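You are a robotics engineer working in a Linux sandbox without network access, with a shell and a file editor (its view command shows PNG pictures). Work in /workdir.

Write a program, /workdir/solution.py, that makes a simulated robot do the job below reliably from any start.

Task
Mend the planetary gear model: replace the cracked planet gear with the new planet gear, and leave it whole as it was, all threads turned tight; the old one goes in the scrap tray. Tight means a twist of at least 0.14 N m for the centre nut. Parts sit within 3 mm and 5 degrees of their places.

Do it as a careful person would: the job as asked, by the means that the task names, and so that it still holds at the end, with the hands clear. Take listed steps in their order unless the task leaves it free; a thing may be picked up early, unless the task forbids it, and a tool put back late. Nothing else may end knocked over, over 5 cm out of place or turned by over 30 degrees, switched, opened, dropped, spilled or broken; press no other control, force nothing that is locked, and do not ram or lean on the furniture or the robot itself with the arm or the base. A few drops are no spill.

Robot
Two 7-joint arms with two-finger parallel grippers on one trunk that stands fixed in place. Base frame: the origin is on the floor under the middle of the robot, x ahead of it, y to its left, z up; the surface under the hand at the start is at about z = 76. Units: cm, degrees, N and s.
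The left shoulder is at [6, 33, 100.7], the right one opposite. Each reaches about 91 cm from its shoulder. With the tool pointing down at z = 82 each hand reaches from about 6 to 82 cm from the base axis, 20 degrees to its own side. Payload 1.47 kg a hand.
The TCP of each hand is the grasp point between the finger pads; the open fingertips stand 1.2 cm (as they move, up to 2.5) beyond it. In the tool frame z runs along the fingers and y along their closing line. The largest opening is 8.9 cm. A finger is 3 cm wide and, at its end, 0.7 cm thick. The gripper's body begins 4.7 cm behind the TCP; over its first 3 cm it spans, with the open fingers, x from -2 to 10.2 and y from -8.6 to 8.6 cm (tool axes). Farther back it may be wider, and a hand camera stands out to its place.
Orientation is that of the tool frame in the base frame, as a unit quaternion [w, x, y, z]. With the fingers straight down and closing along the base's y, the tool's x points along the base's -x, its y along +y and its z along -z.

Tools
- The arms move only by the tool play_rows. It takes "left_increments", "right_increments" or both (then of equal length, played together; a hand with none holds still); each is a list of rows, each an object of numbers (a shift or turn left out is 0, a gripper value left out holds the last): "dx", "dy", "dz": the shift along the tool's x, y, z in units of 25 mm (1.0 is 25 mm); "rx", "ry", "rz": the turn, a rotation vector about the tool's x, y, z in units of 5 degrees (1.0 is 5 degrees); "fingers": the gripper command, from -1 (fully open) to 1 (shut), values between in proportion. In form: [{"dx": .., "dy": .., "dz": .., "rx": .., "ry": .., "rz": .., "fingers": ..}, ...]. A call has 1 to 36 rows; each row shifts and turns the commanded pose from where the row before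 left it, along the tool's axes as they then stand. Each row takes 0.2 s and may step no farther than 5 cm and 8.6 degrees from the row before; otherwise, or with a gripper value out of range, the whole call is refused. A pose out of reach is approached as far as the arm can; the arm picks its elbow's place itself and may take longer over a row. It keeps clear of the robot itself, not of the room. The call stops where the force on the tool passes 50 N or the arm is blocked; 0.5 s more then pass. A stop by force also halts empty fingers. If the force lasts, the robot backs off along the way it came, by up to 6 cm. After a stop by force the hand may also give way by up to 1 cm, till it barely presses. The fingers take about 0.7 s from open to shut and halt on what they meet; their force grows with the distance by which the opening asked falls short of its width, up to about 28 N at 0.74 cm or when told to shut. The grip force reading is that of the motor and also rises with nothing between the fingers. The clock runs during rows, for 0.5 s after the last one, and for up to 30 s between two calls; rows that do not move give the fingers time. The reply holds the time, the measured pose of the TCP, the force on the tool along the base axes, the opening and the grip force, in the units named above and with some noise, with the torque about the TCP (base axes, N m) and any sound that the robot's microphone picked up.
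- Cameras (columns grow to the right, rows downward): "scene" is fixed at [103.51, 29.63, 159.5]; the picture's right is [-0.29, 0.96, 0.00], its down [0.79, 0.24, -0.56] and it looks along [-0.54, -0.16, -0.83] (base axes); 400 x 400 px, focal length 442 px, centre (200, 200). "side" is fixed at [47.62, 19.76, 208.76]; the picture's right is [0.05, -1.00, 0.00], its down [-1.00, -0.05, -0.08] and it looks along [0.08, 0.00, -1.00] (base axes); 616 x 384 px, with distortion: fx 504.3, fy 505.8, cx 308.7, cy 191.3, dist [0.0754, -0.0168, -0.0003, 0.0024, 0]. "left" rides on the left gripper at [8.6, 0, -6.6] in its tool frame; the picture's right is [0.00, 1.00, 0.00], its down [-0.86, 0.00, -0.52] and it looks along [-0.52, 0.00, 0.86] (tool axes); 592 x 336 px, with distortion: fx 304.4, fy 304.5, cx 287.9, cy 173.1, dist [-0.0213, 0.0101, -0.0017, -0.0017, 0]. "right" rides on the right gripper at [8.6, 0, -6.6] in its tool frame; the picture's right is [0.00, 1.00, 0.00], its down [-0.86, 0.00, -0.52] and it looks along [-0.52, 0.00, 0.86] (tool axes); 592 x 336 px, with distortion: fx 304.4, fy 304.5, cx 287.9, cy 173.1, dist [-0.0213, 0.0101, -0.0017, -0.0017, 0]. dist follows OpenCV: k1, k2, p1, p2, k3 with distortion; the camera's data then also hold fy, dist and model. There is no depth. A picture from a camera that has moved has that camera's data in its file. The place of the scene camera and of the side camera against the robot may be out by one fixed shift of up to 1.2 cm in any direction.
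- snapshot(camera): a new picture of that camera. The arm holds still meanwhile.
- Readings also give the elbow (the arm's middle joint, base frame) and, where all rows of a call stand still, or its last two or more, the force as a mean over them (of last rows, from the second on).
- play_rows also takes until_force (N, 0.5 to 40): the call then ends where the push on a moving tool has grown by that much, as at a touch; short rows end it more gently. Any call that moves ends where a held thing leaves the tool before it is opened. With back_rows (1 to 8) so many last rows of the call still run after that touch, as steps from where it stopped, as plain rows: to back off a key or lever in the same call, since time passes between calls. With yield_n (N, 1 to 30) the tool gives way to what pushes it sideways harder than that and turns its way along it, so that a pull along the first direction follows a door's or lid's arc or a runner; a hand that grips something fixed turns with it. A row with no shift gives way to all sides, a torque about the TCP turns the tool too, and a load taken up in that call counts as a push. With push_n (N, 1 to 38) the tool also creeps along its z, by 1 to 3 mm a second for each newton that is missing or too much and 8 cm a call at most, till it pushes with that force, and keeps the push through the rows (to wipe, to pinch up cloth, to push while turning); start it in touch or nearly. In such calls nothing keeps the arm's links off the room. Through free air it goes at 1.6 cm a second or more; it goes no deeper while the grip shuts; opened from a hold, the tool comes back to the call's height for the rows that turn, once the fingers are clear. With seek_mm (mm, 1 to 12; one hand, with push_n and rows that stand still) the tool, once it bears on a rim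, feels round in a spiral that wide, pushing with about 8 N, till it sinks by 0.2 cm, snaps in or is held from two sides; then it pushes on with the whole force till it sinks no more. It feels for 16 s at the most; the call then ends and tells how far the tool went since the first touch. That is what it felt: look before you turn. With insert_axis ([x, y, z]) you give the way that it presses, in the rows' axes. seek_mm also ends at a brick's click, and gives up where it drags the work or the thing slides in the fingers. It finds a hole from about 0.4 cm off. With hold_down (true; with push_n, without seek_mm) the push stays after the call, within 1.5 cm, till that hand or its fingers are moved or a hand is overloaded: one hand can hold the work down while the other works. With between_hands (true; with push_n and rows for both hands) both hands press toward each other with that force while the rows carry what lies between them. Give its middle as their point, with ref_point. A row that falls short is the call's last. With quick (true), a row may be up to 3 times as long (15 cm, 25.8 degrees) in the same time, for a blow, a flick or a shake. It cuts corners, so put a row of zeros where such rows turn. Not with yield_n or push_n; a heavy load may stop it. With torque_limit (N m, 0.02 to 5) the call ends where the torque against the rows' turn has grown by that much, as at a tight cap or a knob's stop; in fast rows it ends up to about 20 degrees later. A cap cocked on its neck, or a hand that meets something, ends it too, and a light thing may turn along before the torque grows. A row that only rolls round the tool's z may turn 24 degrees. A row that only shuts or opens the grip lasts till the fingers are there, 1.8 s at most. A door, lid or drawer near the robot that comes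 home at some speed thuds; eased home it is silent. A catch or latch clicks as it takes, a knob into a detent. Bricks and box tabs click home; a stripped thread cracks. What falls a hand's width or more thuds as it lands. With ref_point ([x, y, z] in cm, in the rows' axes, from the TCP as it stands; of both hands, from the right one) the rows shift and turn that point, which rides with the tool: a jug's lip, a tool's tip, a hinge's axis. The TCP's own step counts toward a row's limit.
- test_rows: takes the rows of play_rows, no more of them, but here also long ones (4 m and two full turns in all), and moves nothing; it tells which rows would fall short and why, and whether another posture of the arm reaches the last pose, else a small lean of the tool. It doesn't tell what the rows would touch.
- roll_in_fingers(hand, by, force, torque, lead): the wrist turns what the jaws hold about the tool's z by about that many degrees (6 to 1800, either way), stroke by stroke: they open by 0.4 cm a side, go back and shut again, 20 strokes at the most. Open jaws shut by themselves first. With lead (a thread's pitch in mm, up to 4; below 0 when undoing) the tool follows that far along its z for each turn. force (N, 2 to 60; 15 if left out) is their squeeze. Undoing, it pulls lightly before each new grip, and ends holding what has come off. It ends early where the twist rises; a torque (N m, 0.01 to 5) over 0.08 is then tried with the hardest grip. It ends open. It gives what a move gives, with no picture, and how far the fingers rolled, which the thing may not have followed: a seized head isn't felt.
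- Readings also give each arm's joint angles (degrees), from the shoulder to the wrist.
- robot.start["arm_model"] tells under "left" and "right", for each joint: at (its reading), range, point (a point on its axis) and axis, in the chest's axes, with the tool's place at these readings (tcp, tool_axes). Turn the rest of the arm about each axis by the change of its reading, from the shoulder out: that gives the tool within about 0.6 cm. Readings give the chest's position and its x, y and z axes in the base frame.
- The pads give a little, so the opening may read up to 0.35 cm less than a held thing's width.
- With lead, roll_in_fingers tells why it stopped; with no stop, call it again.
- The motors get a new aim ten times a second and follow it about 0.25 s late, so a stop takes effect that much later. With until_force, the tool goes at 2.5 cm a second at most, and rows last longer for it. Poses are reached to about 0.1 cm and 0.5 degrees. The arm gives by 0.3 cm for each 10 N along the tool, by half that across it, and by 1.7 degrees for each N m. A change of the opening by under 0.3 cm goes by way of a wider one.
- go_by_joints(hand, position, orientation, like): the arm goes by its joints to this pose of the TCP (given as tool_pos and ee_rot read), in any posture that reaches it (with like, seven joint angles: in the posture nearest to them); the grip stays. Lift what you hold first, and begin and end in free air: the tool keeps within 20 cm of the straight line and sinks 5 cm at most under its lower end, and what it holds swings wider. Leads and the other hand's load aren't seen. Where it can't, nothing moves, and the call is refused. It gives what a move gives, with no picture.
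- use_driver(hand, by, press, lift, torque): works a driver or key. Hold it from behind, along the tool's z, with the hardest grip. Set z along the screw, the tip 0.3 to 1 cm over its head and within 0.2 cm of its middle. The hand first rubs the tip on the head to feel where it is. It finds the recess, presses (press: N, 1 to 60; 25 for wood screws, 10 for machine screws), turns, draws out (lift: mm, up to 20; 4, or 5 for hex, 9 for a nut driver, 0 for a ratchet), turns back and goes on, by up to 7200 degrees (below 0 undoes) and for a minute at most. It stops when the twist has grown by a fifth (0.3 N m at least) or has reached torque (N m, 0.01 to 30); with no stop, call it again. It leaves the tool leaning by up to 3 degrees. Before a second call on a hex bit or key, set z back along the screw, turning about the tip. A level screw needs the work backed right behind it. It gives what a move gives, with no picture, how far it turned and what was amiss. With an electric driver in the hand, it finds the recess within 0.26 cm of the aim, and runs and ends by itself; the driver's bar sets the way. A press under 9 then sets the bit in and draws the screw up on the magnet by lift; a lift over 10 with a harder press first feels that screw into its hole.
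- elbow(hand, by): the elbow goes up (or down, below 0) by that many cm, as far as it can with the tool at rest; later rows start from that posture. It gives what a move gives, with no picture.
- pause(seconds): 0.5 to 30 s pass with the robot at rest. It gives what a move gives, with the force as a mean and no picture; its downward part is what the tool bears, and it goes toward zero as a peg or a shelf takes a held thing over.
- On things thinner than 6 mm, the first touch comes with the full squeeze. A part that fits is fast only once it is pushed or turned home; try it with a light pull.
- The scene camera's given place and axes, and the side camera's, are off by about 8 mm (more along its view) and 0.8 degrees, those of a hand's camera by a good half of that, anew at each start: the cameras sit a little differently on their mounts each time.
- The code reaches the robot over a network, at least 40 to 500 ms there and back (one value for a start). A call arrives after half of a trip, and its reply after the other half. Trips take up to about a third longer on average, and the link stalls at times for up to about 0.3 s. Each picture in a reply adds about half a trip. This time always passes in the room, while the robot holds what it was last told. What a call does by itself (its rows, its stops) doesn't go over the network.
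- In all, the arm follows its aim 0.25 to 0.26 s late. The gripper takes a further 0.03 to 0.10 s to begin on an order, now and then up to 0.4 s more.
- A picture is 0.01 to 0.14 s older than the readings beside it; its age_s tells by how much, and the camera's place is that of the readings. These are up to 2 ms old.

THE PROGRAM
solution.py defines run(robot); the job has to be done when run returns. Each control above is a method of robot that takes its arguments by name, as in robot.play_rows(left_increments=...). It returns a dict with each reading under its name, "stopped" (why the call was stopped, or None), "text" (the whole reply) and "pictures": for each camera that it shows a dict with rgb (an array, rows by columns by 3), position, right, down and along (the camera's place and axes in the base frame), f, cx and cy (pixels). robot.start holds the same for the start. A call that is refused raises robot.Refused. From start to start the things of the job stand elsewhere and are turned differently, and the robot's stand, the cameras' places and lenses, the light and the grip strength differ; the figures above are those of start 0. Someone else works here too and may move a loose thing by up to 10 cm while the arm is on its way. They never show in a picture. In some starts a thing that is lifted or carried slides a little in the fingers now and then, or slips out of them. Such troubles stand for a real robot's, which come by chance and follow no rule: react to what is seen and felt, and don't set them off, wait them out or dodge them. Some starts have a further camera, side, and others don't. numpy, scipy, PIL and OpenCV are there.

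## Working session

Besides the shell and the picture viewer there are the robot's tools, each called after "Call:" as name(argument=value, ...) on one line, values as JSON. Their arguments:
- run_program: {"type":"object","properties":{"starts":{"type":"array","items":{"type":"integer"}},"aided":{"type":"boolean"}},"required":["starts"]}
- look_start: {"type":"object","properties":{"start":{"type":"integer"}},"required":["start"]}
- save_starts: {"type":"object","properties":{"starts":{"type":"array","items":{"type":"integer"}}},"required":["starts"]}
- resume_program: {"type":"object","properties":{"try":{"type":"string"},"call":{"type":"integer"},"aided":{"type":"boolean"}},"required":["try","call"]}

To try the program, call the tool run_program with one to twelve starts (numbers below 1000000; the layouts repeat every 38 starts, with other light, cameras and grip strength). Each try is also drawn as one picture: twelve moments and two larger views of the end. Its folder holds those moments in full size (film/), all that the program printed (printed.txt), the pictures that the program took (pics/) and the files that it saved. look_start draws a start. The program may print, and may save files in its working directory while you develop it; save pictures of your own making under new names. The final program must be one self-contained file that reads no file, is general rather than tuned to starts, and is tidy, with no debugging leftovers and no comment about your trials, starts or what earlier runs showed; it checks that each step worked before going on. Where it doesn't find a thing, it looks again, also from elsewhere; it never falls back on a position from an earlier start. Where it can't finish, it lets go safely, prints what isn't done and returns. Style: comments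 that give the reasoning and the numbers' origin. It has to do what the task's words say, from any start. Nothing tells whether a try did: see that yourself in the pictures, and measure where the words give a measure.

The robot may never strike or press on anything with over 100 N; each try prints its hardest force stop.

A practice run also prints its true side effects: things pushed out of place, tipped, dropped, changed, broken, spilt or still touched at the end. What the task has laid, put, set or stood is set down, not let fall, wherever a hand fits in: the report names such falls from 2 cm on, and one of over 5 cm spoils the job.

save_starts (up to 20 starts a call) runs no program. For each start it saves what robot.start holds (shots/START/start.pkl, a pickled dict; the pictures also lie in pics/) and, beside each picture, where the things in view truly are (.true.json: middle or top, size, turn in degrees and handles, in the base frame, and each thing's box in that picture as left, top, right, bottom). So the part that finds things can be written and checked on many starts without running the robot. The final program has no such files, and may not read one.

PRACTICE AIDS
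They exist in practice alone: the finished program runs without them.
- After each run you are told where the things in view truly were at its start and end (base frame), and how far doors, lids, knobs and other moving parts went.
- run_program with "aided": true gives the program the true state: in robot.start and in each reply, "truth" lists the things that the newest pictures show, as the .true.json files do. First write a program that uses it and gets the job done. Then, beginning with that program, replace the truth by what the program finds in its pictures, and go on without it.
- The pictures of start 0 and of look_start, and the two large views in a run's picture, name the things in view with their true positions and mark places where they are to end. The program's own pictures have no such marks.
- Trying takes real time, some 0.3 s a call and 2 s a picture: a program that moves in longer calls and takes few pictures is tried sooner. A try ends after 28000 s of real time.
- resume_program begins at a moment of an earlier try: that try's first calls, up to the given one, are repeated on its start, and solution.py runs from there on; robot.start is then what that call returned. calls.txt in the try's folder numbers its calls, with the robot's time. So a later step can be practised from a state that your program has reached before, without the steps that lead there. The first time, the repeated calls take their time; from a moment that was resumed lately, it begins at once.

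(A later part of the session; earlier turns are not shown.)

```bash
cd /workdir; cat dev/head.py dev/v1_core.py
```

```text
"""Replace the cracked planet gear of the planetary gear model.

The left hand does the job and its camera does all the looking. Every thing is
found by matching a solid model of it with the edges in a picture. Lengths are
in cm and angles in degrees. The sizes of the parts were measured on the model.
"""
from contextlib import suppress
from dataclasses import dataclass
from itertools import product

import cv2
import numpy as np
from scipy.spatial.transform import Rotation

NOMINAL_TABLE = 76.0  # as the task gives it; the survey measures it
# ---------------------------------------------------------------------------
# Small geometry helpers
# ---------------------------------------------------------------------------

def rot_z(deg):
    c, s = np.cos(np.radians(deg)), np.sin(np.radians(deg))
    return np.array([[c, -s, 0.0], [s, c, 0.0], [0.0, 0.0, 1.0]])


def rot_vec(deg):
    return Rotation.from_rotvec(deg, degrees=True).as_matrix()


def unit(deg):
    return rot_z(deg)[:, 0]


def wrap(angle, period=360.0):
    return (angle + period / 2) % period - period / 2


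def bearing(v):
    return float(np.degrees(np.arctan2(v[1], v[0])))


def at_height(p, z):
    return np.array([p[0], p[1], z], float)


def flat_distance(a, b):
    return float(np.hypot(a[0] - b[0], a[1] - b[1]))


# ---------------------------------------------------------------------------
# Solid models: every part is a few upright prisms
# ---------------------------------------------------------------------------

def circle(radius, x=0.0, y=0.0, corners=48):
    a = np.linspace(0, 2 * np.pi, corners, endpoint=False)
    return np.c_[x + radius * np.cos(a), y + radius * np.sin(a)]


def box(x0, x1, y0, y1):
    return np.array([[x0, y0], [x1, y0], [x1, y1], [x0, y1]], float)


def rounded_box(x, y, radius):
    corner = circle(radius, corners=24)
    return corner + np.sign(turned(corner, 1)) * [x - radius, y - radius]


def turned(outline, deg):
    return outline @ rot_z(deg)[:2, :2].T


def star(count, profile):
    """Outline of `count` teeth, one on +x; profile: (radius, half width), root first."""
    half = np.array(profile, float)
    tooth = np.vstack([half * [1, -1], half[::-1]])
    return np.vstack([turned(tooth, 360 * k / count) for k in range(count)])


class Shape:
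    """A union of prisms (outline, bottom, top) less holes of the same form.

    Marks (outline, height) are changes of colour on a level face.
    Keeps a voxel grid, to tell what the part hides, and sample points along
    its outlines, which are matched with the edges in a picture.
    """
    VOXEL = 0.05

    def __init__(self, prisms, holes=(), marks=(), spacing=0.12):
        corners = np.vstack([outline for outline, _, _ in prisms])
        self.low = np.append(corners.min(0), min(p[1] for p in prisms)) - 0.2
        self.high = np.append(corners.max(0), max(p[2] for p in prisms)) + 0.2
        self.middle = (self.low + self.high) / 2
        self.radius = float(np.linalg.norm(corners, axis=1).max())
        self.height = float(max(p[2] for p in prisms))
        self.grid = np.zeros(np.ceil((self.high - self.low) / self.VOXEL).astype(int), bool)
        for group, filled in ((prisms, True), (holes, False)):
            for outline, z0, z1 in group:
                mask = np.zeros(self.grid.shape[:2], np.uint8)
                cells = ((outline - self.low[:2]) / self.VOXEL - 0.5)[:, ::-1]
                cv2.fillPoly(mask, [np.round(cells * 16).astype(np.int32)], 1, shift=4)
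                if filled:
                    mask = cv2.erode(mask, np.ones((3, 3), np.uint8))
                k0, k1 = np.round((np.array([z0, z1]) - self.low[2]) / self.VOXEL).astype(int)
                self.grid[mask > 0, max(k0, 0):k1] = filled
        top_cell = self.grid.shape[2] - self.grid[:, :, ::-1].argmax(2)
        self.tops = np.where(self.grid.any(2), self.low[2] + top_cell * self.VOXEL, -np.inf)
        self.cloud = self.low + (4 * np.argwhere(self.grid[::4, ::4, ::4]) + 0.5) * self.VOXEL
        self.walls = [self._wall(*p, spacing, 1) for p in prisms]
        self.walls += [self._wall(*p, spacing, -1) for p in holes]
        self.marks = [self._wall(outline, z, z, spacing, 1) for outline, z in marks]

    @staticmethod
    def _wall(outline, z0, z1, spacing, side):
        closed = np.vstack([outline, outline[:1]])
        length = np.r_[0, np.cumsum(np.linalg.norm(np.diff(closed, axis=0), axis=1))]
        count = max(24, int(length[-1] / spacing))
        s = (np.arange(count) + 0.5) * length[-1] / count
        xy = np.c_[np.interp(s, length, closed[:, 0]), np.interp(s, length, closed[:, 1])]
        along = np.diff(closed, axis=0)[np.searchsorted(length, s) - 1]
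        along = np.c_[along / np.linalg.norm(along, axis=1)[:, None], np.zeros(count)]
        return xy, along, side * np.cross(along, [0, 0, 1]), z0, z1

    def _cells(self, points):
        cells = np.floor((points - self.low) / self.VOXEL).astype(int)
        return tuple(np.moveaxis(np.clip(cells, 0, np.array(self.grid.shape) - 1), -1, 0))

    def contains(self, points):
        return self.grid[self._cells(points)]

    def top_over(self, points):
        """Height of the part's top over or under each point; minus infinity beside it."""
        return self.tops[self._cells(points)[:2]]

    def hides(self, points, eye):
        """Whether the part lies between each point and the eye (part frame)."""
        rays = eye - points
        rays /= np.linalg.norm(rays, axis=1)[:, None]
        safe = np.where(np.abs(rays) < 1e-6, 1e-6, rays)
        ends = np.stack([(self.low - points) / safe, (self.high - points) / safe])
        enter = np.maximum(ends.min(0).max(1), 0.1)
        leave = np.minimum(ends.max(0).min(1), np.linalg.norm(eye - points, axis=1))
        hidden = np.zeros(len(points), bool)
        crossing = leave > enter
        if crossing.any():
            steps = int(np.clip((leave - enter).max() / 0.1, 2, 60))
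            t = np.linspace(enter[crossing], leave[crossing], steps).T[..., None]
            hidden[crossing] = self.contains(
                points[crossing, None] + t * rays[crossing, None]).any(1)
        return hidden

    def edges(self, eye):
        """Points, tangents and kinds of the edges that may show from `eye` (part frame).

        Kind 0 is a silhouette, kind 1 a crease between two faces in view.
        """
        points, tangents, kinds = [], [], []
        for xy, along, outward, z0, z1 in self.walls:
            facing = ((eye[:2] - xy) * outward[:, :2]).sum(1) > 0
            for z, up in ((z0, -1), (z1, 1)):
                rim = np.c_[xy, np.full(len(xy), z)]
                face_seen = (eye[2] - z) * up > 0
                # A rim is no edge where another prism carries the face on, or has cut it off.
                keep = ((facing | face_seen)
                        & ~self.contains(rim + 0.07 * outward - [0, 0, 0.07 * up])
                        & self.contains(rim - 0.12 * outward - [0, 0, 0.07 * up]))
                joined = self.contains(rim + 0.1 * outward + [0, 0, 0.07 * up])
                points.append(rim[keep])
                tangents.append(along[keep])
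                kinds.append(((facing & face_seen) | joined)[keep])
            heights = np.arange(z0 + 0.12, z1 - 0.1, 0.15)
            for i in np.flatnonzero(facing != np.roll(facing, 1)):
                if along[i] @ along[i - 1] > 0.9:
                    line = np.c_[np.tile((xy[i] + xy[i - 1]) / 2, (len(heights), 1)), heights]
                    line = line[~self.contains(line + 0.1 * outward[i])
                                & self.contains(line - 0.12 * outward[i])]
                    points.append(line)
                    tangents.append(np.tile([0, 0, 1.0], (len(line), 1)))
                    kinds.append(np.zeros(len(line), bool))
        for xy, along, _, z, _ in self.marks:
            points.append(np.c_[xy, np.full(len(xy), z)])
            tangents.append(along)
            kinds.append(np.zeros(len(xy), bool))
        return np.vstack(points), np.vstack(tangents), np.concatenate(kinds)


class Body:
    """A shape at a pose; without a shape, just a frame."""

    def __init__(self, shape, p, R):
        self.shape, self.p = shape, np.array(p, float)
        self.R = rot_z(R) if np.isscalar(R) else R

    @property
    def yaw(self):
        return bearing(self.R[:, 0])

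    @property
    def tilt(self):
        return float(np.degrees(np.arccos(np.clip(self.R[2, 2], -1, 1))))

    @property
    def cloud(self):
        return self.to_base(self.shape.cloud)

    def to_base(self, points):
        return np.asarray(points) @ self.R.T + self.p

    def to_local(self, points):
        return (np.asarray(points) - self.p) @ self.R

    def seen_from(self, frame):
        return Body(self.shape, frame.to_local(self.p), frame.R.T @ self.R)

    def carried_by(self, frame):
        return Body(self.shape, frame.to_base(self.p), frame.R @ self.R)

    def moved(self, change):
        """Shifted by change[:3] and turned about its origin by the rotation vector change[3:]."""
        return Body(self.shape, self.p + change[:3], rot_vec(change[3:]) @ self.R)

    def contains(self, points):
        return self.shape.contains(self.to_local(points))

    def top_over(self, points):
        return self.p[2] + self.shape.top_over((points - self.p) @ rot_z(self.yaw))

    def hides(self, points, eye):
        return self.shape.hides(self.to_local(points), self.to_local(eye))


# ---------------------------------------------------------------------------
# Pictures and edge fitting
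# ---------------------------------------------------------------------------

RED, ORANGE, CREAM, YELLOW, GREEN, BLUE = 5, 15, 42, 50, 145, 230  # degrees on the colour wheel


def camera_pose(picture):
    axes = np.array([picture["right"], picture["down"], picture["along"]], float).T
    return Body(None, picture["position"], Rotation.from_matrix(axes).as_matrix())


class View:
    """A picture with its camera; `mount` corrects the given camera pose (cm, degrees)."""

    def __init__(self, picture, camera, mount):
        self.rgb = np.ascontiguousarray(picture["rgb"][..., :3], np.float32)
        self.smooth = cv2.GaussianBlur(self.rgb, (0, 0), 0.7)
        self.size = np.array(self.rgb.shape[1::-1])
        self.focal = np.array([picture["f"], picture.get("fy", picture["f"])], float)
        self.centre = np.array([picture["cx"], picture["cy"]], float)
        self.dist = np.array(picture.get("dist", np.zeros(5)), float)
        self.camera, self.tool, self.in_hand = camera, None, []
        self.set_mount(mount)

    def set_mount(self, mount):
        self.p, self.R = self.camera.to_base(mount[:3]), self.camera.R @ rot_vec(mount[3:])

    def project(self, points):
        local = (np.asarray(points) - self.p) @ self.R
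        depth = np.maximum(local[..., 2], 1e-3)
        x, y = np.clip(local[..., 0] / depth, -2, 2), np.clip(local[..., 1] / depth, -2, 2)
        k1, k2, p1, p2, k3 = self.dist
        r2 = x * x + y * y
        gain = 1 + r2 * (k1 + r2 * (k2 + r2 * k3))
        return np.stack([x * gain + 2 * p1 * x * y + p2 * (r2 + 2 * x * x),
                         y * gain + p1 * (r2 + 2 * y * y) + 2 * p2 * x * y],
                        -1) * self.focal + self.centre

    def on_plane(self, pixels, z):
        """Where the pixels' rays meet the level plane at height z."""
        pixels = np.asarray(pixels, float)
        matrix = np.array([[self.focal[0], 0, self.centre[0]],
                           [0, self.focal[1], self.centre[1]], [0, 0, 1]])
        xy = cv2.undistortPoints(pixels.reshape(-1, 1, 2), matrix, self.dist).reshape(-1, 2)
        rays = np.c_[xy, np.ones(len(xy))] @ self.R.T
        reach = (z - self.p[2]) / np.minimum(rays[:, 2], -1e-3)
        return (self.p + rays * reach[:, None]).reshape(*pixels.shape[:-1], 3)

    def in_frame(self, pixels, margin=3):
        return ((pixels > margin) & (pixels < self.size - 1 - margin)).all(-1)

    def sample(self, image, pixels):
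        """Bilinear values of `image` at an array (a, b, 2) of pixels."""
        pixels = pixels.astype(np.float32)
        return cv2.remap(image, pixels[..., 0], pixels[..., 1], cv2.INTER_LINEAR,
                         borderMode=cv2.BORDER_REPLICATE)

    def likeness(self, hue):
        """For each pixel, 0 to 1: whether it has this hue, or with None, whether it is pale."""
        total = self.smooth.sum(2)
        # The brightest third is grey table, which gives the colour of the light.
        white = np.median(self.smooth[total >= np.percentile(total, 67)], axis=0)
        r, g, b = np.moveaxis(self.smooth / white, 2, 0)
        light = r + g + b
        chroma = (r - (g + b) / 2 + 0.866j * (g - b)) / (light + 0.15)
        strength = np.abs(chroma)
        # Grey things stay under 0.03 in strength, cream is near 0.1, and bright colours are over 0.3.
        if hue is None:
            likeness = (0.3 - strength) / 0.1 * (light > 0.8)
        elif hue == CREAM:
            likeness = (strength - 0.03) / 0.04 * (strength < 0.25) * (light > 0.5)
        else:
            likeness = (strength - 0.07) / 0.1
        near = hue is None or np.abs(wrap(np.degrees(np.angle(chroma)) - hue)) < 30
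        return (np.clip(likeness, 0, 1) * near).astype(np.float32)

    def from_above(self, image, centre, radius, cell):
        """The image laid on the level plane through `centre`: grid points, values, what is seen."""
        steps = np.arange(-round(radius / cell), round(radius / cell) + 1) * cell
        grid = np.stack(np.meshgrid(steps, steps, [0.0], indexing="ij"), -1)[:, :, 0] + centre
        pixels = self.project(grid)
        return grid, self.sample(image, pixels), self.in_frame(pixels)

    def visible_edges(self, body, others):
        """The body's edge points (its own frame) in view, their normals in the picture, kinds."""
        local, tangents, kinds = body.shape.edges(body.to_local(self.p))
        points = body.to_base(local)
        pixels = self.project(points)
        step = self.project(points + 0.05 * tangents @ body.R.T) - pixels
        keep = self.in_frame(pixels) & (np.linalg.norm(step, axis=1) > 0.1)
        for other in [body, *others, *self.in_hand]:
            keep[keep] = ~other.hides(points[keep], self.p)
        normals = np.c_[step[keep, 1], -step[keep, 0]]
        return local[keep], normals / np.linalg.norm(normals, axis=1)[:, None], kinds[keep]

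    def nearest_edges(self, pixels, normals, reach):
        """Offset (px) and contrast of the best edge within `reach` along each normal."""
        offsets = np.arange(-reach - 1.5, reach + 1.6, 0.5)
        line = pixels[:, None] + offsets[:, None] * normals[:, None]
        side = 0.7 * np.c_[-normals[:, 1], normals[:, 0]][:, None]
        colours = sum(self.sample(self.smooth, line + k * side) for k in (-1, 0, 1)) / 3
        slope = np.linalg.norm(colours[:, 4:] - colours[:, :-4], axis=2) / 2
        before, here, after = slope[:, :-2], slope[:, 1:-1], slope[:, 2:]
        offsets = offsets[3:-3]
        peaks = (here >= before) & (here > after)
        score = peaks * np.sqrt(here) * np.exp(-0.5 * (offsets / reach) ** 2)
        best = np.arange(len(pixels)), score.argmax(1)
        curve = np.minimum((before - 2 * here + after)[best], -1e-6)
        shift = np.clip(0.25 * (before - after)[best] / curve, -0.25, 0.25)
        return offsets[best[1]] + shift, here[best] * peaks[best]


def fit_edges(views, scene, start, sigma, reaches=(4, 2.5, 2, 1.5)):
    """Fit parameters so that the bodies' edges lie on the pictures' edges.

    scene(x, view) gives the bodies to fit and those that only hide things.
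    `sigma` says how far each parameter may be from `start`. Returns the
    parameters and, for each fitted body, the share of its silhouette found.
    """
    start, sigma = np.array(start, float), np.array(sigma, float)
    x = start.copy()
    for reach in reaches:
        matches = []
        for view in views:
            fitted, hiding = scene(x, view)
            matches.append([])
            for body in fitted:
                others = [b for b in fitted if b is not body] + hiding
                local, normals, creases = view.visible_edges(body, others)
                if len(local) == 0:
                    matches[-1].append((local, normals, np.zeros(0), np.zeros(0), creases))
                    continue
                pixels = view.project(body.to_base(local))
                offset, contrast = view.nearest_edges(pixels, normals, reach)
                # Creases are rounded and catch highlights, so they count for less.
                weight = np.clip((contrast - 2) / 12, 0, 1) * np.where(creases, 0.3, 1)
                matches[-1].append((local, normals, (pixels * normals).sum(1) + offset,
                                    weight, creases))

        def misses(x):
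            return [[(view.project(body.to_base(m[0])) * m[1]).sum(1) - m[2]
                     for body, m in zip(scene(x, view)[0], found)]
                    for view, found in zip(views, matches)]

        def flat(nested):
            return np.concatenate([item for group in nested for item in group])

        weights = flat([[m[3] for m in found] for found in matches])
        miss = flat(misses(x))
        jacobian = np.array([(flat(misses(x + 1e-3 * e)) - miss) / 1e-3
                             for e in np.eye(len(x))]).T
        step = np.zeros(len(x))
        for _ in range(6):
            # Neighbouring samples err together, hence the 0.25; Cauchy weights drop outliers.
            w = 0.25 * weights / (1 + ((miss + jacobian @ step) / (0.3 * reach)) ** 2)
            step = -np.linalg.solve((jacobian.T * w) @ jacobian + np.diag(sigma ** -2),
                                    (jacobian.T * w) @ miss + (x - start) / sigma ** 2)
        x = x + step
    final = misses(x)
    shares = []
    for k in range(len(final[0])):
        hits = np.concatenate([((np.abs(f[k]) < 1.0) & (m[k][3] > 0.1))[~m[k][4]]
                               for f, m in zip(final, matches)])
        shares.append(hits.sum() / max(len(hits), 15))
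    return x, shares
```

```bash
cd /workdir; cat dev/v2_parts.py dev/v3_find.py
```

```text
# ---------------------------------------------------------------------------
# The things of the job. A shape's origin is on its axis, at its underside;
# the parts that never leave the board have theirs on the table.
# ---------------------------------------------------------------------------

PIN_RADIUS = 3.375  # module 0.25 cm, (12 sun teeth + 15 planet teeth) / 2
PINS = [PIN_RADIUS * unit(120 * k)[:2] for k in range(3)]
BOARD_TOP, PLANET_SEAT, RING_TOP, PIN_TOP, HEXAGON_TOP, POST_TOP = 2.1, 2.9, 3.85, 6.5, 7.75, 10.1
RING_RADIUS = 6.4
TRAY_FLOOR = 0.4

BOARD = Shape([(box(-10, 10, -9.6, 8.0), 0, BOARD_TOP)], spacing=0.4)
POST = Shape([(circle(0.39), HEXAGON_TOP, POST_TOP - 0.05)])
CARRIER = Shape([(circle(4.5, corners=96), 2.6, 2.72)]
                + [(circle(0.37, *xy), 2.72, PIN_TOP - 0.08) for xy in PINS])
SUN = Shape([(star(12, [(1.18, 0.2), (1.5, 0.16), (1.72, 0.06)]), PLANET_SEAT, 3.8),
             (circle(0.9), 3.8, 6.55), (circle(0.82, corners=6), 6.55, HEXAGON_TOP)])
GEAR = Shape([(star(15, [(1.56, 0.21), (1.85, 0.17), (2.1, 0.06)]), 0.05, 0.9),
              (circle(1.57), 0.9, 1.0), (circle(0.95), 1.0, 2.3)],
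             [(circle(0.41), 0, 2.3)], spacing=0.08)
FINGER = Shape([(box(-1.6, 1.6, -0.05, 0.85), -0.1, 2.0), (box(-1.6, 1.6, -0.05, 1.6), 2.0, 5.0),
                (box(-1.9, 1.9, 0.3, 4.5), 4.2, 8.0)], spacing=1)


@dataclass(eq=False)
class Thing:
    name: str
    shape: Shape
    hue: object  # None for a grey thing
    period: float  # the turn after which it looks the same
    face: float  # height of its most telling outline


@dataclass(eq=False)
class Part(Thing):
    seat: float  # height of its underside in the model
    entries: tuple  # heights at which it has to slip over or between something
    width: float  # between the pads
    tip: float = 0.2  # the fingertips stay this far over its underside
    grip_period: float = 15.0  # the hand's yaw is the part's plus a multiple of this
    grip_yaw: float = 0.0  # ... plus this
    off_centre: float = 0.0  # shift of the grip along the closing line
    room: float = 4.0  # radius around its middle that it takes up with the open fingers
    key: float = np.inf  # radius of the hexagon, pins or teeth that it has to line up with


def lobes():
    a = np.linspace(0, 2 * np.pi, 96, endpoint=False)
    return (1.355 + 0.095 * np.cos(6 * a))[:, None] * np.c_[np.cos(a), np.sin(a)]


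RING = Thing("gear model", Shape(
    [(circle(RING_RADIUS, corners=120), BOARD_TOP, RING_TOP)]
    + [(circle(0.78, *(6.9 * unit(45 + 90 * k)[:2])), BOARD_TOP, 2.5) for k in range(4)],
    [(star(42, [(5.03, 0.31), (5.55, 0.12)]), 0, RING_TOP)]), BLUE, 180, RING_TOP)
TRAY = Thing("scrap tray", Shape(
    [(rounded_box(6.0, 5.0, 0.75), 2.75, 2.9), (rounded_box(5.75, 4.75, 0.6), 0, 2.75)],
    [(rounded_box(5.66, 4.66, 0.45), TRAY_FLOOR, 2.9)], spacing=0.25), RED, 180, 2.9)
NUT = Part("centre nut", Shape(
    [(lobes(), 0, 1.4)], [(circle(0.42), 0, 1.4)], [(circle(0.66), 1.4)], spacing=0.08),
    BLUE, 60, 1.4, seat=8.9, entries=(POST_TOP,), width=2.6, grip_period=60)
COLLAR = Part("crank collar", Shape(
    [(circle(1.1), 0, 1.0)], [(circle(0.47), 0, 1.0)], spacing=0.08),
    GREEN, 15, 1.0, seat=7.78, entries=(POST_TOP,), width=2.2)
# The crank is held by its hub, with the arm running out between the fingers.
CRANK = Part("sun crank", Shape(
    [(circle(1.23), 0, 1.2), (box(0.9, 5.0, -0.7, 0.7), 0, 0.8), (circle(0.8, 5.0), 0, 3.4)],
    [(circle(0.9, corners=6), 0, 1.2)], spacing=0.1),
    RED, 360, 0.9, seat=6.57, entries=(POST_TOP, HEXAGON_TOP), width=2.46, grip_period=180,
    room=5.2, key=0.8)
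# One pad bears on the end of a spider arm and the other between the two other arms.
SPIDER = Part("spider", Shape(
    [(circle(1.5), 0, 1.0)] + [(circle(0.95, *xy), 0, 1.0) for xy in PINS]
    + [(turned(box(1.2, 2.8, -0.65, 0.65), 120 * k), 0, 1.0) for k in range(3)],
    [(circle(0.95), 0, 1.0)] + [(circle(0.48, *xy), 0, 1.0) for xy in PINS], spacing=0.1),
    None, 120, 1.0, seat=5.2, entries=(HEXAGON_TOP, PIN_TOP + 0.05), width=5.94,
    grip_period=60, grip_yaw=30, off_centre=1.34, room=6.3, key=PIN_RADIUS)
# The sun stays on the post; if it has to be put back in mesh, it is taken by its hexagon.
SUN_GEAR = Part("sun gear", SUN, YELLOW, 60, 3.8, seat=0, entries=(), width=1.42, tip=6.7, grip_period=60)
OLD_GEAR, NEW_GEAR = (
    Part(name, GEAR, hue, 24, 0.9, seat=PLANET_SEAT, entries=(PIN_TOP, RING_TOP + 0.05),
         width=1.88, tip=1.25, key=1.5)
    for name, hue in (("cracked planet gear", CREAM), ("new planet gear", ORANGE)))


def fingertip(width):
    """How far the fingertips stand beyond the TCP; they swing out as the hand closes."""
    return float(np.interp(width, [3, 4, 5, 7, 8.9], [2.5, 2.41, 2.3, 1.88, 1.25]))


def finger_bodies(p, R, width):
    return [Body(FINGER, p + R @ [0, side * width / 2, fingertip(width)],
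                 R @ np.diag([-side, side, -1.0])) for side in (1, -1)]


class Model:
    """The board with what is mounted on it.

    The state is x, y of the post, the table's height, the board's yaw, and against
    the board the angles of the carrier (its pin 0 bears the cracked gear), the
    planets, the sun with its crank, and the nut. The ring has 42 = 3 x 14 teeth and
    the sun 12 = 3 x 4, so the teeth of all three planets stand parallel.
    """
    CARRIER, PLANETS, SUN, NUT = 4, 5, 6, 7
    # What one degree of the carrier does to the rest: 1 - 42/15 and 1 + 42/12.
    TRAIN = np.array([0, 0, 0, 0, 1, -1.8, 4.5, 0])

    def __init__(self):
        self.state = np.array([0, 0, NOMINAL_TABLE, 0, 0, 0, 0, 0], float)
        self.mounted = []
        self.play = 0.0  # the mounted crank's angle against the sun; its hexagon is 0.14 cm oversize

    @property
    def axis(self):
        return self.state[:3].copy()

    @property
    def table(self):
        return self.state[2]

    def planet(self, pin, state):
        return Body(GEAR, state[:3] + PIN_RADIUS * unit(state[3] + state[self.CARRIER] + 120 * pin)
                    + [0, 0, PLANET_SEAT], state[3] + state[self.PLANETS])

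    def seat(self, part, state=None):
        state = self.state if state is None else state
        if part.shape is GEAR:
            return self.planet(0, state)
        angle = {SPIDER: self.CARRIER, CRANK: self.SUN}.get(part, self.NUT)
        play = self.play if part is CRANK and part in self.mounted else 0
        return Body(part.shape, state[:3] + [0, 0, part.seat], state[3] + state[angle] + play)

    def is_on_shaft(self, part, body):
        return flat_distance(body.p, self.seat(part).p) < 0.3 and body.tilt < 15

    def frame(self, state):
        return [Body(RING.shape, state[:3], state[3]), Body(BOARD, state[:3], state[3])]

    def bodies(self, state=None, without=None):
        """Ring, board, two planets, sun, carrier, post, and then the mounted parts."""
        state = self.state if state is None else state
        return (self.frame(state) + [self.planet(1, state), self.planet(2, state),
                                     Body(SUN, state[:3], state[3] + state[self.SUN]),
                                     Body(CARRIER, state[:3], state[3] + state[self.CARRIER]),
                                     Body(POST, state[:3], 0)]
                + [self.seat(part, state) for part in self.mounted if part is not without])


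# ---------------------------------------------------------------------------
# Finding things in a picture
# ---------------------------------------------------------------------------

def edge_score(view, bodies, hiding=()):
    """Mean strength, 0 to 1, of the picture's edges right under the bodies' outlines."""
    strengths = []
    for body in bodies:
        local, normals, creases = view.visible_edges(body, hiding)
        if (~creases).any():
            offset, contrast = view.nearest_edges(
                view.project(body.to_base(local[~creases])), normals[~creases], 2)
            strengths.extend(contrast / (contrast + 8) * np.exp(-0.5 * offset ** 2))
    return sum(strengths) / max(len(strengths), 15)


def colour_share(view, body, hue, hiding=()):
    """The share of the body's visible top that has this hue."""
    steps = np.linspace(-body.shape.radius, body.shape.radius, 31)
    local = np.stack(np.meshgrid(steps, steps, [0.0]), -1).reshape(-1, 3)
    local[:, 2] = body.shape.top_over(local)
    points = body.to_base(local[np.isfinite(local[:, 2])])
    points = points[view.in_frame(view.project(points))]
    for other in [*hiding, *view.in_hand]:
        points = points[~other.hides(points, view.p)]
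    if len(points) < 10:
        return 0.0
    return float(view.sample(view.likeness(hue), view.project(points)[None]).mean())


def fit_body(view, guess, sigma, hiding=(), reaches=(5, 3, 2, 1.5)):
    """The body near `guess` that fits the picture, and the share of its outline that is there."""
    change, shares = fit_edges([view], lambda x, _: ([guess.moved(x)], list(hiding)),
                               np.zeros(6), sigma, reaches)
    return guess.moved(change), shares[0]


def evidence(view, hue, centre, radius, cell):
    """The level plane through `centre` as grid points and an image of edge direction and colour."""
    grid, top, seen = view.from_above(view.smooth, centre, radius, cell)
    colour = view.from_above(view.likeness(hue), centre, radius, cell)[1]
    # Squared, an edge's direction no longer depends on which of its sides is the brighter.
    field = (slopes(top) ** 2).sum(2) / ((np.abs(slopes(top)) ** 2).sum(2) + 40.0 ** 2)
    image = np.dstack([field.real, field.imag, colour]) * seen[..., None]
    return grid, cv2.GaussianBlur(image.astype(np.float32), (0, 0), 1)


def slopes(image):
    return cv2.Sobel(image, cv2.CV_32F, 0, 1) + 1j * cv2.Sobel(image, cv2.CV_32F, 1, 0)


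def match(image, outline, inside):
    """For each shift, how well an evidence image shows this outline, coloured inside only."""
    fill = inside / inside.sum() - 0.5 * ~inside / (~inside).sum()
    template = np.dstack([outline.real, outline.imag, 0.6 * fill]).astype(np.float32)
    return cv2.matchTemplate(image, template, cv2.TM_CCORR)


def likely_poses(view, thing, centre, radius, count=4):
    """Upright poses on the level through `centre` at which outline and colour match best."""
    cell = max(0.1, radius / 200, thing.shape.radius / 30)
    half = int((thing.shape.radius + 0.8) / cell)
    grid, image = evidence(view, thing.hue, centre + [0, 0, thing.face], radius + half * cell, cell)
    rim, tangents, _ = thing.shape.edges(np.array([0, 0, 1e3]))
    on_face = np.abs(rim[:, 2] - thing.face) < 0.45
    rim, tangents = rim[on_face], tangents[on_face]
    patch = grid[:2 * half + 1, :2 * half + 1] - grid[half, half]
    turns = int(np.ceil(np.radians(thing.period) * thing.shape.radius / (2 * cell)))
    yaws = np.linspace(0, thing.period, turns, endpoint=False)
    scores = []
    for yaw in yaws:
        outline = np.zeros(patch.shape[:2], complex)
        cells = np.round(turned(rim[:, :2], yaw) / cell).astype(int) + half
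        np.add.at(outline, tuple(cells.T), -(turned(tangents[:, :2], yaw) @ [1, 1j]) ** 2 / len(rim))
        scores.append(match(image, outline, np.isfinite(thing.shape.top_over(patch @ rot_z(yaw)))))
    best, best_yaw = np.max(scores, 0), yaws[np.argmax(scores, 0)]
    grid = grid[half:-half, half:-half]
    poses = []
    for _ in range(count):
        peak = np.unravel_index(best.argmax(), best.shape)
        poses.append(Body(thing.shape, at_height(grid[peak], centre[2]), float(best_yaw[peak])))
        best[np.linalg.norm(grid - grid[peak], axis=2) < thing.shape.radius] = -np.inf
    return poses


def tumbled_poses(views, part, centre, floor):
    """Poses in any attitude, within 3 cm of `centre` and over floor(points), that suit the views."""
    cell, shape = 0.15, part.shape
    cloud = shape.cloud - shape.middle
    half = int(1.3 * np.linalg.norm(cloud, axis=1).max() / cell) + 3
    steps = np.arange(-3, 3.01, cell)
    places = centre + np.stack(np.meshgrid(steps, steps, steps), -1).reshape(-1, 3)
    places = places[places[:, 2] > floor(places) + 0.3]
    reach = round(6 / cell)

    def cells(view, points, origin):
        """Where the points' rays cross the level plane through `centre`, in cells from origin's."""
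        rays = np.vstack([points, origin]) - view.p
        flat = rays[:, :2] * (centre[2] - view.p[2]) / rays[:, 2:] / cell
        return np.round(flat[:-1] - flat[-1]).astype(int)

    images = [evidence(view, part.hue, centre, (reach + half) * cell, cell)[1] for view in views]
    shifts = [tuple((np.clip(cells(view, places, centre), -reach, reach) + reach).T) for view in views]

    def best_place(R, middle):
        total = 0
        for view, image, shift in zip(views, images, shifts):
            mask = np.zeros((2 * half + 1,) * 2, np.float32)
            mask[tuple((np.clip(cells(view, middle + cloud @ R.T, middle), -half, half) + half).T)] = 1
            mask = cv2.morphologyEx(mask, cv2.MORPH_CLOSE, np.ones((3, 3)))
            outline = slopes(cv2.GaussianBlur(mask, (0, 0), 0.8)) ** 2
            total = total + match(image, outline / np.abs(outline).sum(), mask > 0)[shift]
        return total.max(), R, places[total.argmax()]

    # The less symmetric the part, the more attitudes it takes to get within about 15 degrees.
    random = np.random.default_rng(0)
    attitudes = Rotation.from_quat(random.normal(size=(int(200 + 4 * part.period), 4))).as_matrix()
    ranked = sorted((best_place(R, centre) for R in attitudes), key=lambda found: -found[0])
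    poses = []
    for score, R, middle in ranked:
        if all(R[:, 2] @ pose.R[:, 2] < 0.87 for pose in poses):
            for spread in np.repeat([0, 10, 5, 2.5], [1, 20, 15, 10]):
                trial = best_place(rot_vec(random.normal(size=3) * spread) @ R, middle)
                if trial[0] > score or not spread:
                    score, R, middle = trial
            poses.append(Body(shape, middle - R @ shape.middle, R))
        if len(poses) == 6:
            break
    return poses


def changed_places(before, after, centre, hue):
    """Points on the level through `centre` where this hue has turned up between two views from one pose."""
    (grid, old, seen), (_, new, _) = (
        view.from_above(np.log(view.smooth + 10), centre, 35, 0.25) for view in (before, after))
    change = new - old - np.median((new - old)[seen], axis=0)
    coloured = after.from_above(after.likeness(hue), centre, 35, 0.25)[1] > 0.5
    changed = (np.abs(cv2.GaussianBlur(change, (0, 0), 1.5)).max(2) > 0.15) & seen & coloured
    count, labels = cv2.connectedComponents(grown(changed, 2).astype(np.uint8))
    sizes = np.bincount(labels[changed], minlength=count)
    # The smallest part covers 35 cells.
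    return [grid[labels == k].mean(0) for k in np.argsort(-sizes)[:4] if sizes[k] > 12]


def disk(radius):
    return cv2.getStructuringElement(cv2.MORPH_ELLIPSE, (2 * radius + 1, 2 * radius + 1))


def grown(mask, cells):
    return cv2.dilate(mask.astype(np.uint8), disk(cells)) > 0


class TableMap:
    """A grid on the table; clutter is where no picture has shown bare table or a known thing."""
    CELL, RADIUS = 0.25, 45
    # One picture does not tell how high clutter is; it is taken to reach to the gripper's body.
    CLUTTER_HEIGHT = 7.0

    def __init__(self, centre):
        self.centre, self.grid, self.clutter = centre, None, True

    def update(self, view, known):
        self.grid, top, seen = view.from_above(view.smooth, self.centre, self.RADIUS, self.CELL)
        pale = view.from_above(view.likeness(None), self.centre, self.RADIUS, self.CELL)[1] > 0.9
        # Shadows are soft. The rims of things and of the table change by over 4 % in 0.25 cm.
        light = cv2.GaussianBlur(np.log(top + 10), (0, 0), 0.8)
        slope = np.hypot(cv2.Sobel(light, cv2.CV_32F, 1, 0), cv2.Sobel(light, cv2.CV_32F, 0, 1)).max(2) / 8
        plain = cv2.erode(((slope < 0.04) & pale & seen).astype(np.uint8), None)
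        # The table is the plain area that surrounds the board; the floor beyond its edge is not.
        labels = cv2.connectedComponents(plain, connectivity=4)[1]
        around = self.read(labels, np.array([self.centre + 14.5 * unit(angle) for angle in range(0, 360, 15)]))
        bare = np.isin(labels, around) & (labels > 0)

        def behind(bodies):
            return np.any([body.hides(self.grid.reshape(-1, 3), view.p) for body in bodies], 0).reshape(seen.shape)

        clear = ~grown(~grown(grown(bare, 2) | grown(behind(known), 4), 2), 2)
        hidden = grown(~seen, 2) | grown(behind(view.in_hand), 14)
        self.clutter = ~clear & (self.clutter | ~hidden)

    def read(self, layer, points):
        cells = np.round((points - self.grid[0, 0])[..., :2] / self.CELL).astype(int)
        return layer[tuple(np.moveaxis(np.clip(cells, 0, len(layer) - 1), -1, 0))]

    def relief(self, bodies):
        """The height over the table of whatever stands at each grid point."""
        tops = [body.top_over(self.grid) - self.grid[..., 2] for body in bodies]
        return np.max([self.CLUTTER_HEIGHT * self.clutter, *tops], 0).astype(np.float32)

    def distance_to(self, mask):
        return self.CELL * cv2.distanceTransform((~mask).astype(np.uint8), cv2.DIST_L2, 5)
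```

```bash
cd /workdir; cat dev/a1_arm.py; cat dev/devtools.py
```

```text
# ---------------------------------------------------------------------------
# One arm
# ---------------------------------------------------------------------------

class Mishap(Exception):
    """A move went otherwise than planned; its step is begun again."""


class Unfinished(Exception):
    """A step cannot be done."""


def tool_axes(yaw, lean=(0, 0)):
    """Fingers down, turned by yaw (0: camera towards the robot), tipped by a level rotation."""
    return rot_vec([lean[0], lean[1], 0]) @ rot_z(yaw) @ np.diag([-1.0, 1.0, -1.0])


def yaw_and_lean(R):
    axis = np.cross([0, 0, -1], R[:, 2])
    size = np.linalg.norm(axis)
    lean = axis[:2] * np.degrees(np.arctan2(size, -R[2, 2])) / max(size, 1e-9)
    return bearing(-(rot_vec([-lean[0], -lean[1], 0]) @ R)[:, 0]), lean


def lean_towards(direction, angle):
    """The lean that swings the fingertips out along this bearing."""
    return angle * unit(direction - 90)[:2]


class Arm:
    """Moves one hand. Its aim is a position, a lean and a yaw that counts whole turns."""
    # From the arm model: shoulder to wrist when stretched, and the wrist's place in the tool frame.
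    STRETCH, WRIST_ASIDE, WRIST_BEHIND = 64.9, 7.6, 24.7
    # The last joint goes to 175 degrees either way; the rest is margin.
    ROLL = 160

    def __init__(self, robot, hand):
        self.robot, self.hand, self.reply = robot, hand, robot.start
        self.side = 1 if hand == "left" else -1
        self.shoulder = np.add(robot.start["chest position"],
                               robot.start["arm_model"][hand]["point"][0])
        self.resync()

    def reading(self, name):
        return np.array(self.reply[f"{self.hand}_{name}"], float)

    @property
    def p(self):
        return self.reading("tool_pos")

    @property
    def R(self):
        return Rotation.from_quat(np.roll(self.reading("ee_rot"), -1)).as_matrix()

    @property
    def width(self):
        return float(self.reading("grip_width"))

    @property
    def is_empty(self):
        """With the fingers told to shut: they are closer than the thinnest part allows."""
        return self.width < 0.45

    def azimuth(self, p):
        return bearing(np.subtract(p, self.shoulder))

    def middle_yaw(self, p):
        """The yaw at p with the last joint at zero: the camera is then on the far side."""
        return self.azimuth(p) + 180 * self.side

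    def reaches(self, p, R):
        """Whether the stretched arm has 1 cm to spare with the TCP at this pose."""
        x, y, z = (p - self.shoulder) @ R
        return np.hypot(np.hypot(x, y) - self.WRIST_ASIDE, z - self.WRIST_BEHIND) < self.STRETCH - 1

    def lean_to_reach(self, p):
        """The least outward lean that brings p into reach, up to 40 degrees."""
        return next((angle for angle in range(0, 40, 2)
                     if self.reaches(p, tool_axes(0, lean_towards(self.azimuth(p), angle)))), 40)

    def resync(self):
        """Take the measured pose for the aim; the last joint tells which turn the yaw is in."""
        yaw, self.lean = yaw_and_lean(self.R)
        rough = self.middle_yaw(self.p) + self.side * self.reading("joint angles")[6]
        self.aim, self.yaw = self.p, rough + wrap(yaw - rough)

    def call(self, control, **arguments):
        try:
            self.reply = getattr(self.robot, control)(**arguments)
        except self.robot.Refused as refusal:
            self.resync()
            raise Mishap(f"the robot refused a move ({refusal})") from refusal

    def play(self, rows, **options):
        """Play the rows; False if they ended early."""
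        for first in range(0, len(rows), 36):
            self.call("play_rows", **{f"{self.hand}_increments": rows[first:first + 36]}, **options)
            if self.reply["stopped"] or any("out of reach" in key for key in self.reply):
                dev_stop(self)  # dev
                return False
        return True

    def rows_to(self, p, yaw, lean, step, turn):
        angle = abs(yaw - self.yaw) + np.linalg.norm(lean - self.lean)
        count = int(np.ceil(max(np.linalg.norm(p - self.aim) / step, angle / turn, 1)))
        rows, before = [], tool_axes(self.yaw, self.lean)
        for share in np.arange(1, count + 1) / count:
            after = tool_axes(self.yaw + share * (yaw - self.yaw),
                              self.lean + share * (lean - self.lean))
            shift = before.T @ (p - self.aim) / count / 2.5
            spin = Rotation.from_matrix(before.T @ after).as_rotvec(degrees=True) / 5
            rows.append(dict(zip(("dx", "dy", "dz", "rx", "ry", "rz"), map(float, [*shift, *spin]))))
            before = after
        return rows

    def move(self, p=None, yaw=None, lean=None, step=3.0, turn=8.0, rest=0, **options):
        """Go straight to the pose and stand for `rest` rows; False if stopped on the way."""
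        p = self.aim if p is None else np.array(p, float)
        yaw = self.yaw if yaw is None else float(yaw)
        lean = self.lean if lean is None else np.array(lean, float)
        if self.play(self.rows_to(p, yaw, lean, step, turn) + [{}] * rest, **options):
            self.aim, self.yaw, self.lean = p, yaw, lean
            return True
        start, way = self.aim, p - self.aim
        self.resync()
        if "row's line" in self.reply["text"] and way.any():
            # After a touch the robot's own aim stays on the line of the rows.
            self.aim = start + way * ((self.p - start) @ way) / (way @ way)
        return False

    def go(self, *pose, **options):
        if not self.move(*pose, **options):
            raise Mishap(f"the {self.hand} hand was stopped")

    def follow(self, poses):
        """Go through the poses (p, yaw, lean) without a halt."""
        rows = []
        for pose in poses:
            rows += self.rows_to(*pose, step=2.5, turn=8.0)
            self.aim, self.yaw, self.lean = pose
        if not self.play(rows):
            self.resync()
            raise Mishap(f"the {self.hand} hand was stopped")

    def settle(self):
        """Trim the command until the hand is within 0.025 cm of its aim; it sticks up to 0.15 off."""
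        for _ in range(6):
            aim, miss = self.aim, self.aim - self.p
            if np.hypot(miss[0], miss[1]) < 0.025 and abs(miss[2]) < 0.08:
                break
            self.aim = aim - 0.7 * np.clip(miss, -0.2, 0.2)
            self.go(aim, rest=1)
        note("   settled", _, (self.p - self.aim).round(2))  # dev

    def open_to(self, width):
        self.play([{"fingers": float(np.clip(1 - 2 * width / 8.9, -1, 1))}])

    def twist(self, readings):
        """Mean torque on the hand about the vertical; one reading is noisy by 0.025 N m."""
        values = []
        for _ in range(readings):
            self.play([{}, {}])
            values.append(self.reading("moment")[2])
        return float(np.mean(values))

    def unwind(self, p):
        """Go by the joints to the plain posture, with the elbow over the line to the hand."""
        turn = Rotation.from_matrix(tool_axes(self.middle_yaw(p)))
        self.call("go_by_joints", hand=self.hand, position=[float(v) for v in p],
                  orientation=np.roll(turn.as_quat(), 1).tolist(),
                  like=[-self.side * self.azimuth(p), 0, 0, 100, 0, 90, 0])
        self.resync()


# ---- dev only ----
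import time as _time, os as _os, pickle as _pickle
_D = dict(n=0, log=None, k=0)
np.set_printoptions(suppress=True, linewidth=200)
def note(*a):
    print(*a, file=_D['log'], flush=True)
def dev_start(robot):
    _D.update(n=0, k=0, log=open('log.txt', 'w'), t0=_time.process_time(), views=[])
    snap = robot.snapshot
    class R: pass
    _D['robot'] = robot
def dev_end(job):
    note('END t', job.arm.reply['time_s'], 'cpu', round(_time.process_time() - _D['t0']), 'pictures', _D['n'])
def dev_stop(arm):
    s = arm.reply['stopped'] or 'OUT OF REACH'
    extra = [l[:100] for l in arm.reply['text'].split('\n') if not l.startswith(('time_s', 'left_', 'right_', 'chest', 'left joints', 'right joints', 'stopped in'))]
    if 'as was asked' not in s or extra: note('   STOP', arm.reply['time_s'], s[:110], extra, arm.p, 'w', arm.width)
def dev_view(scene, view):
    _D['n'] += 1; view.n = _D['n']
    note('  look', view.n, 't', scene.arm.reply['time_s'], view.tool.p.round(1), 'yaw', round(scene.arm.yaw), 'lean', scene.arm.lean.round(), 'w', scene.arm.width)
    _D['views'].append(dict(n=view.n, mount=scene.mount.copy(), w=scene.arm.width, tool=(view.tool.p, view.tool.R), camera=(view.camera.p, view.camera.R), state=scene.model.state.copy(), mounted=[p.name for p in scene.model.mounted], held=scene.held and scene.held.name, loose={k.name: (b.p, b.R) for k, b in scene.loose.items()}, fits=[]))
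    _pickle.dump(_D['views'], open('views.pkl', 'wb'))
def dev_overlay(tag, view, fitted, hiding=()):
    _D['k'] += 1
    _D['views'][view.n - 1]['fits'].append((tag, fitted[0].p, fitted[0].R))
    cv2.imwrite('o%03d_%d_%s.jpg' % (view.n, _D['k'], tag.replace(' ', '_')), overlay(view, fitted, hiding, pad=25))
def dev_map(scene, view):
    m = scene.map
    top = view.from_above(view.smooth, m.grid[180, 180], 45, m.CELL)[1][:, :, ::-1].copy()
    top[m.clutter] = top[m.clutter] * 0.5 + [0, 0, 120]
    cv2.imwrite('map%03d.png' % view.n, top[::-1, ::-1].astype(np.uint8))
```

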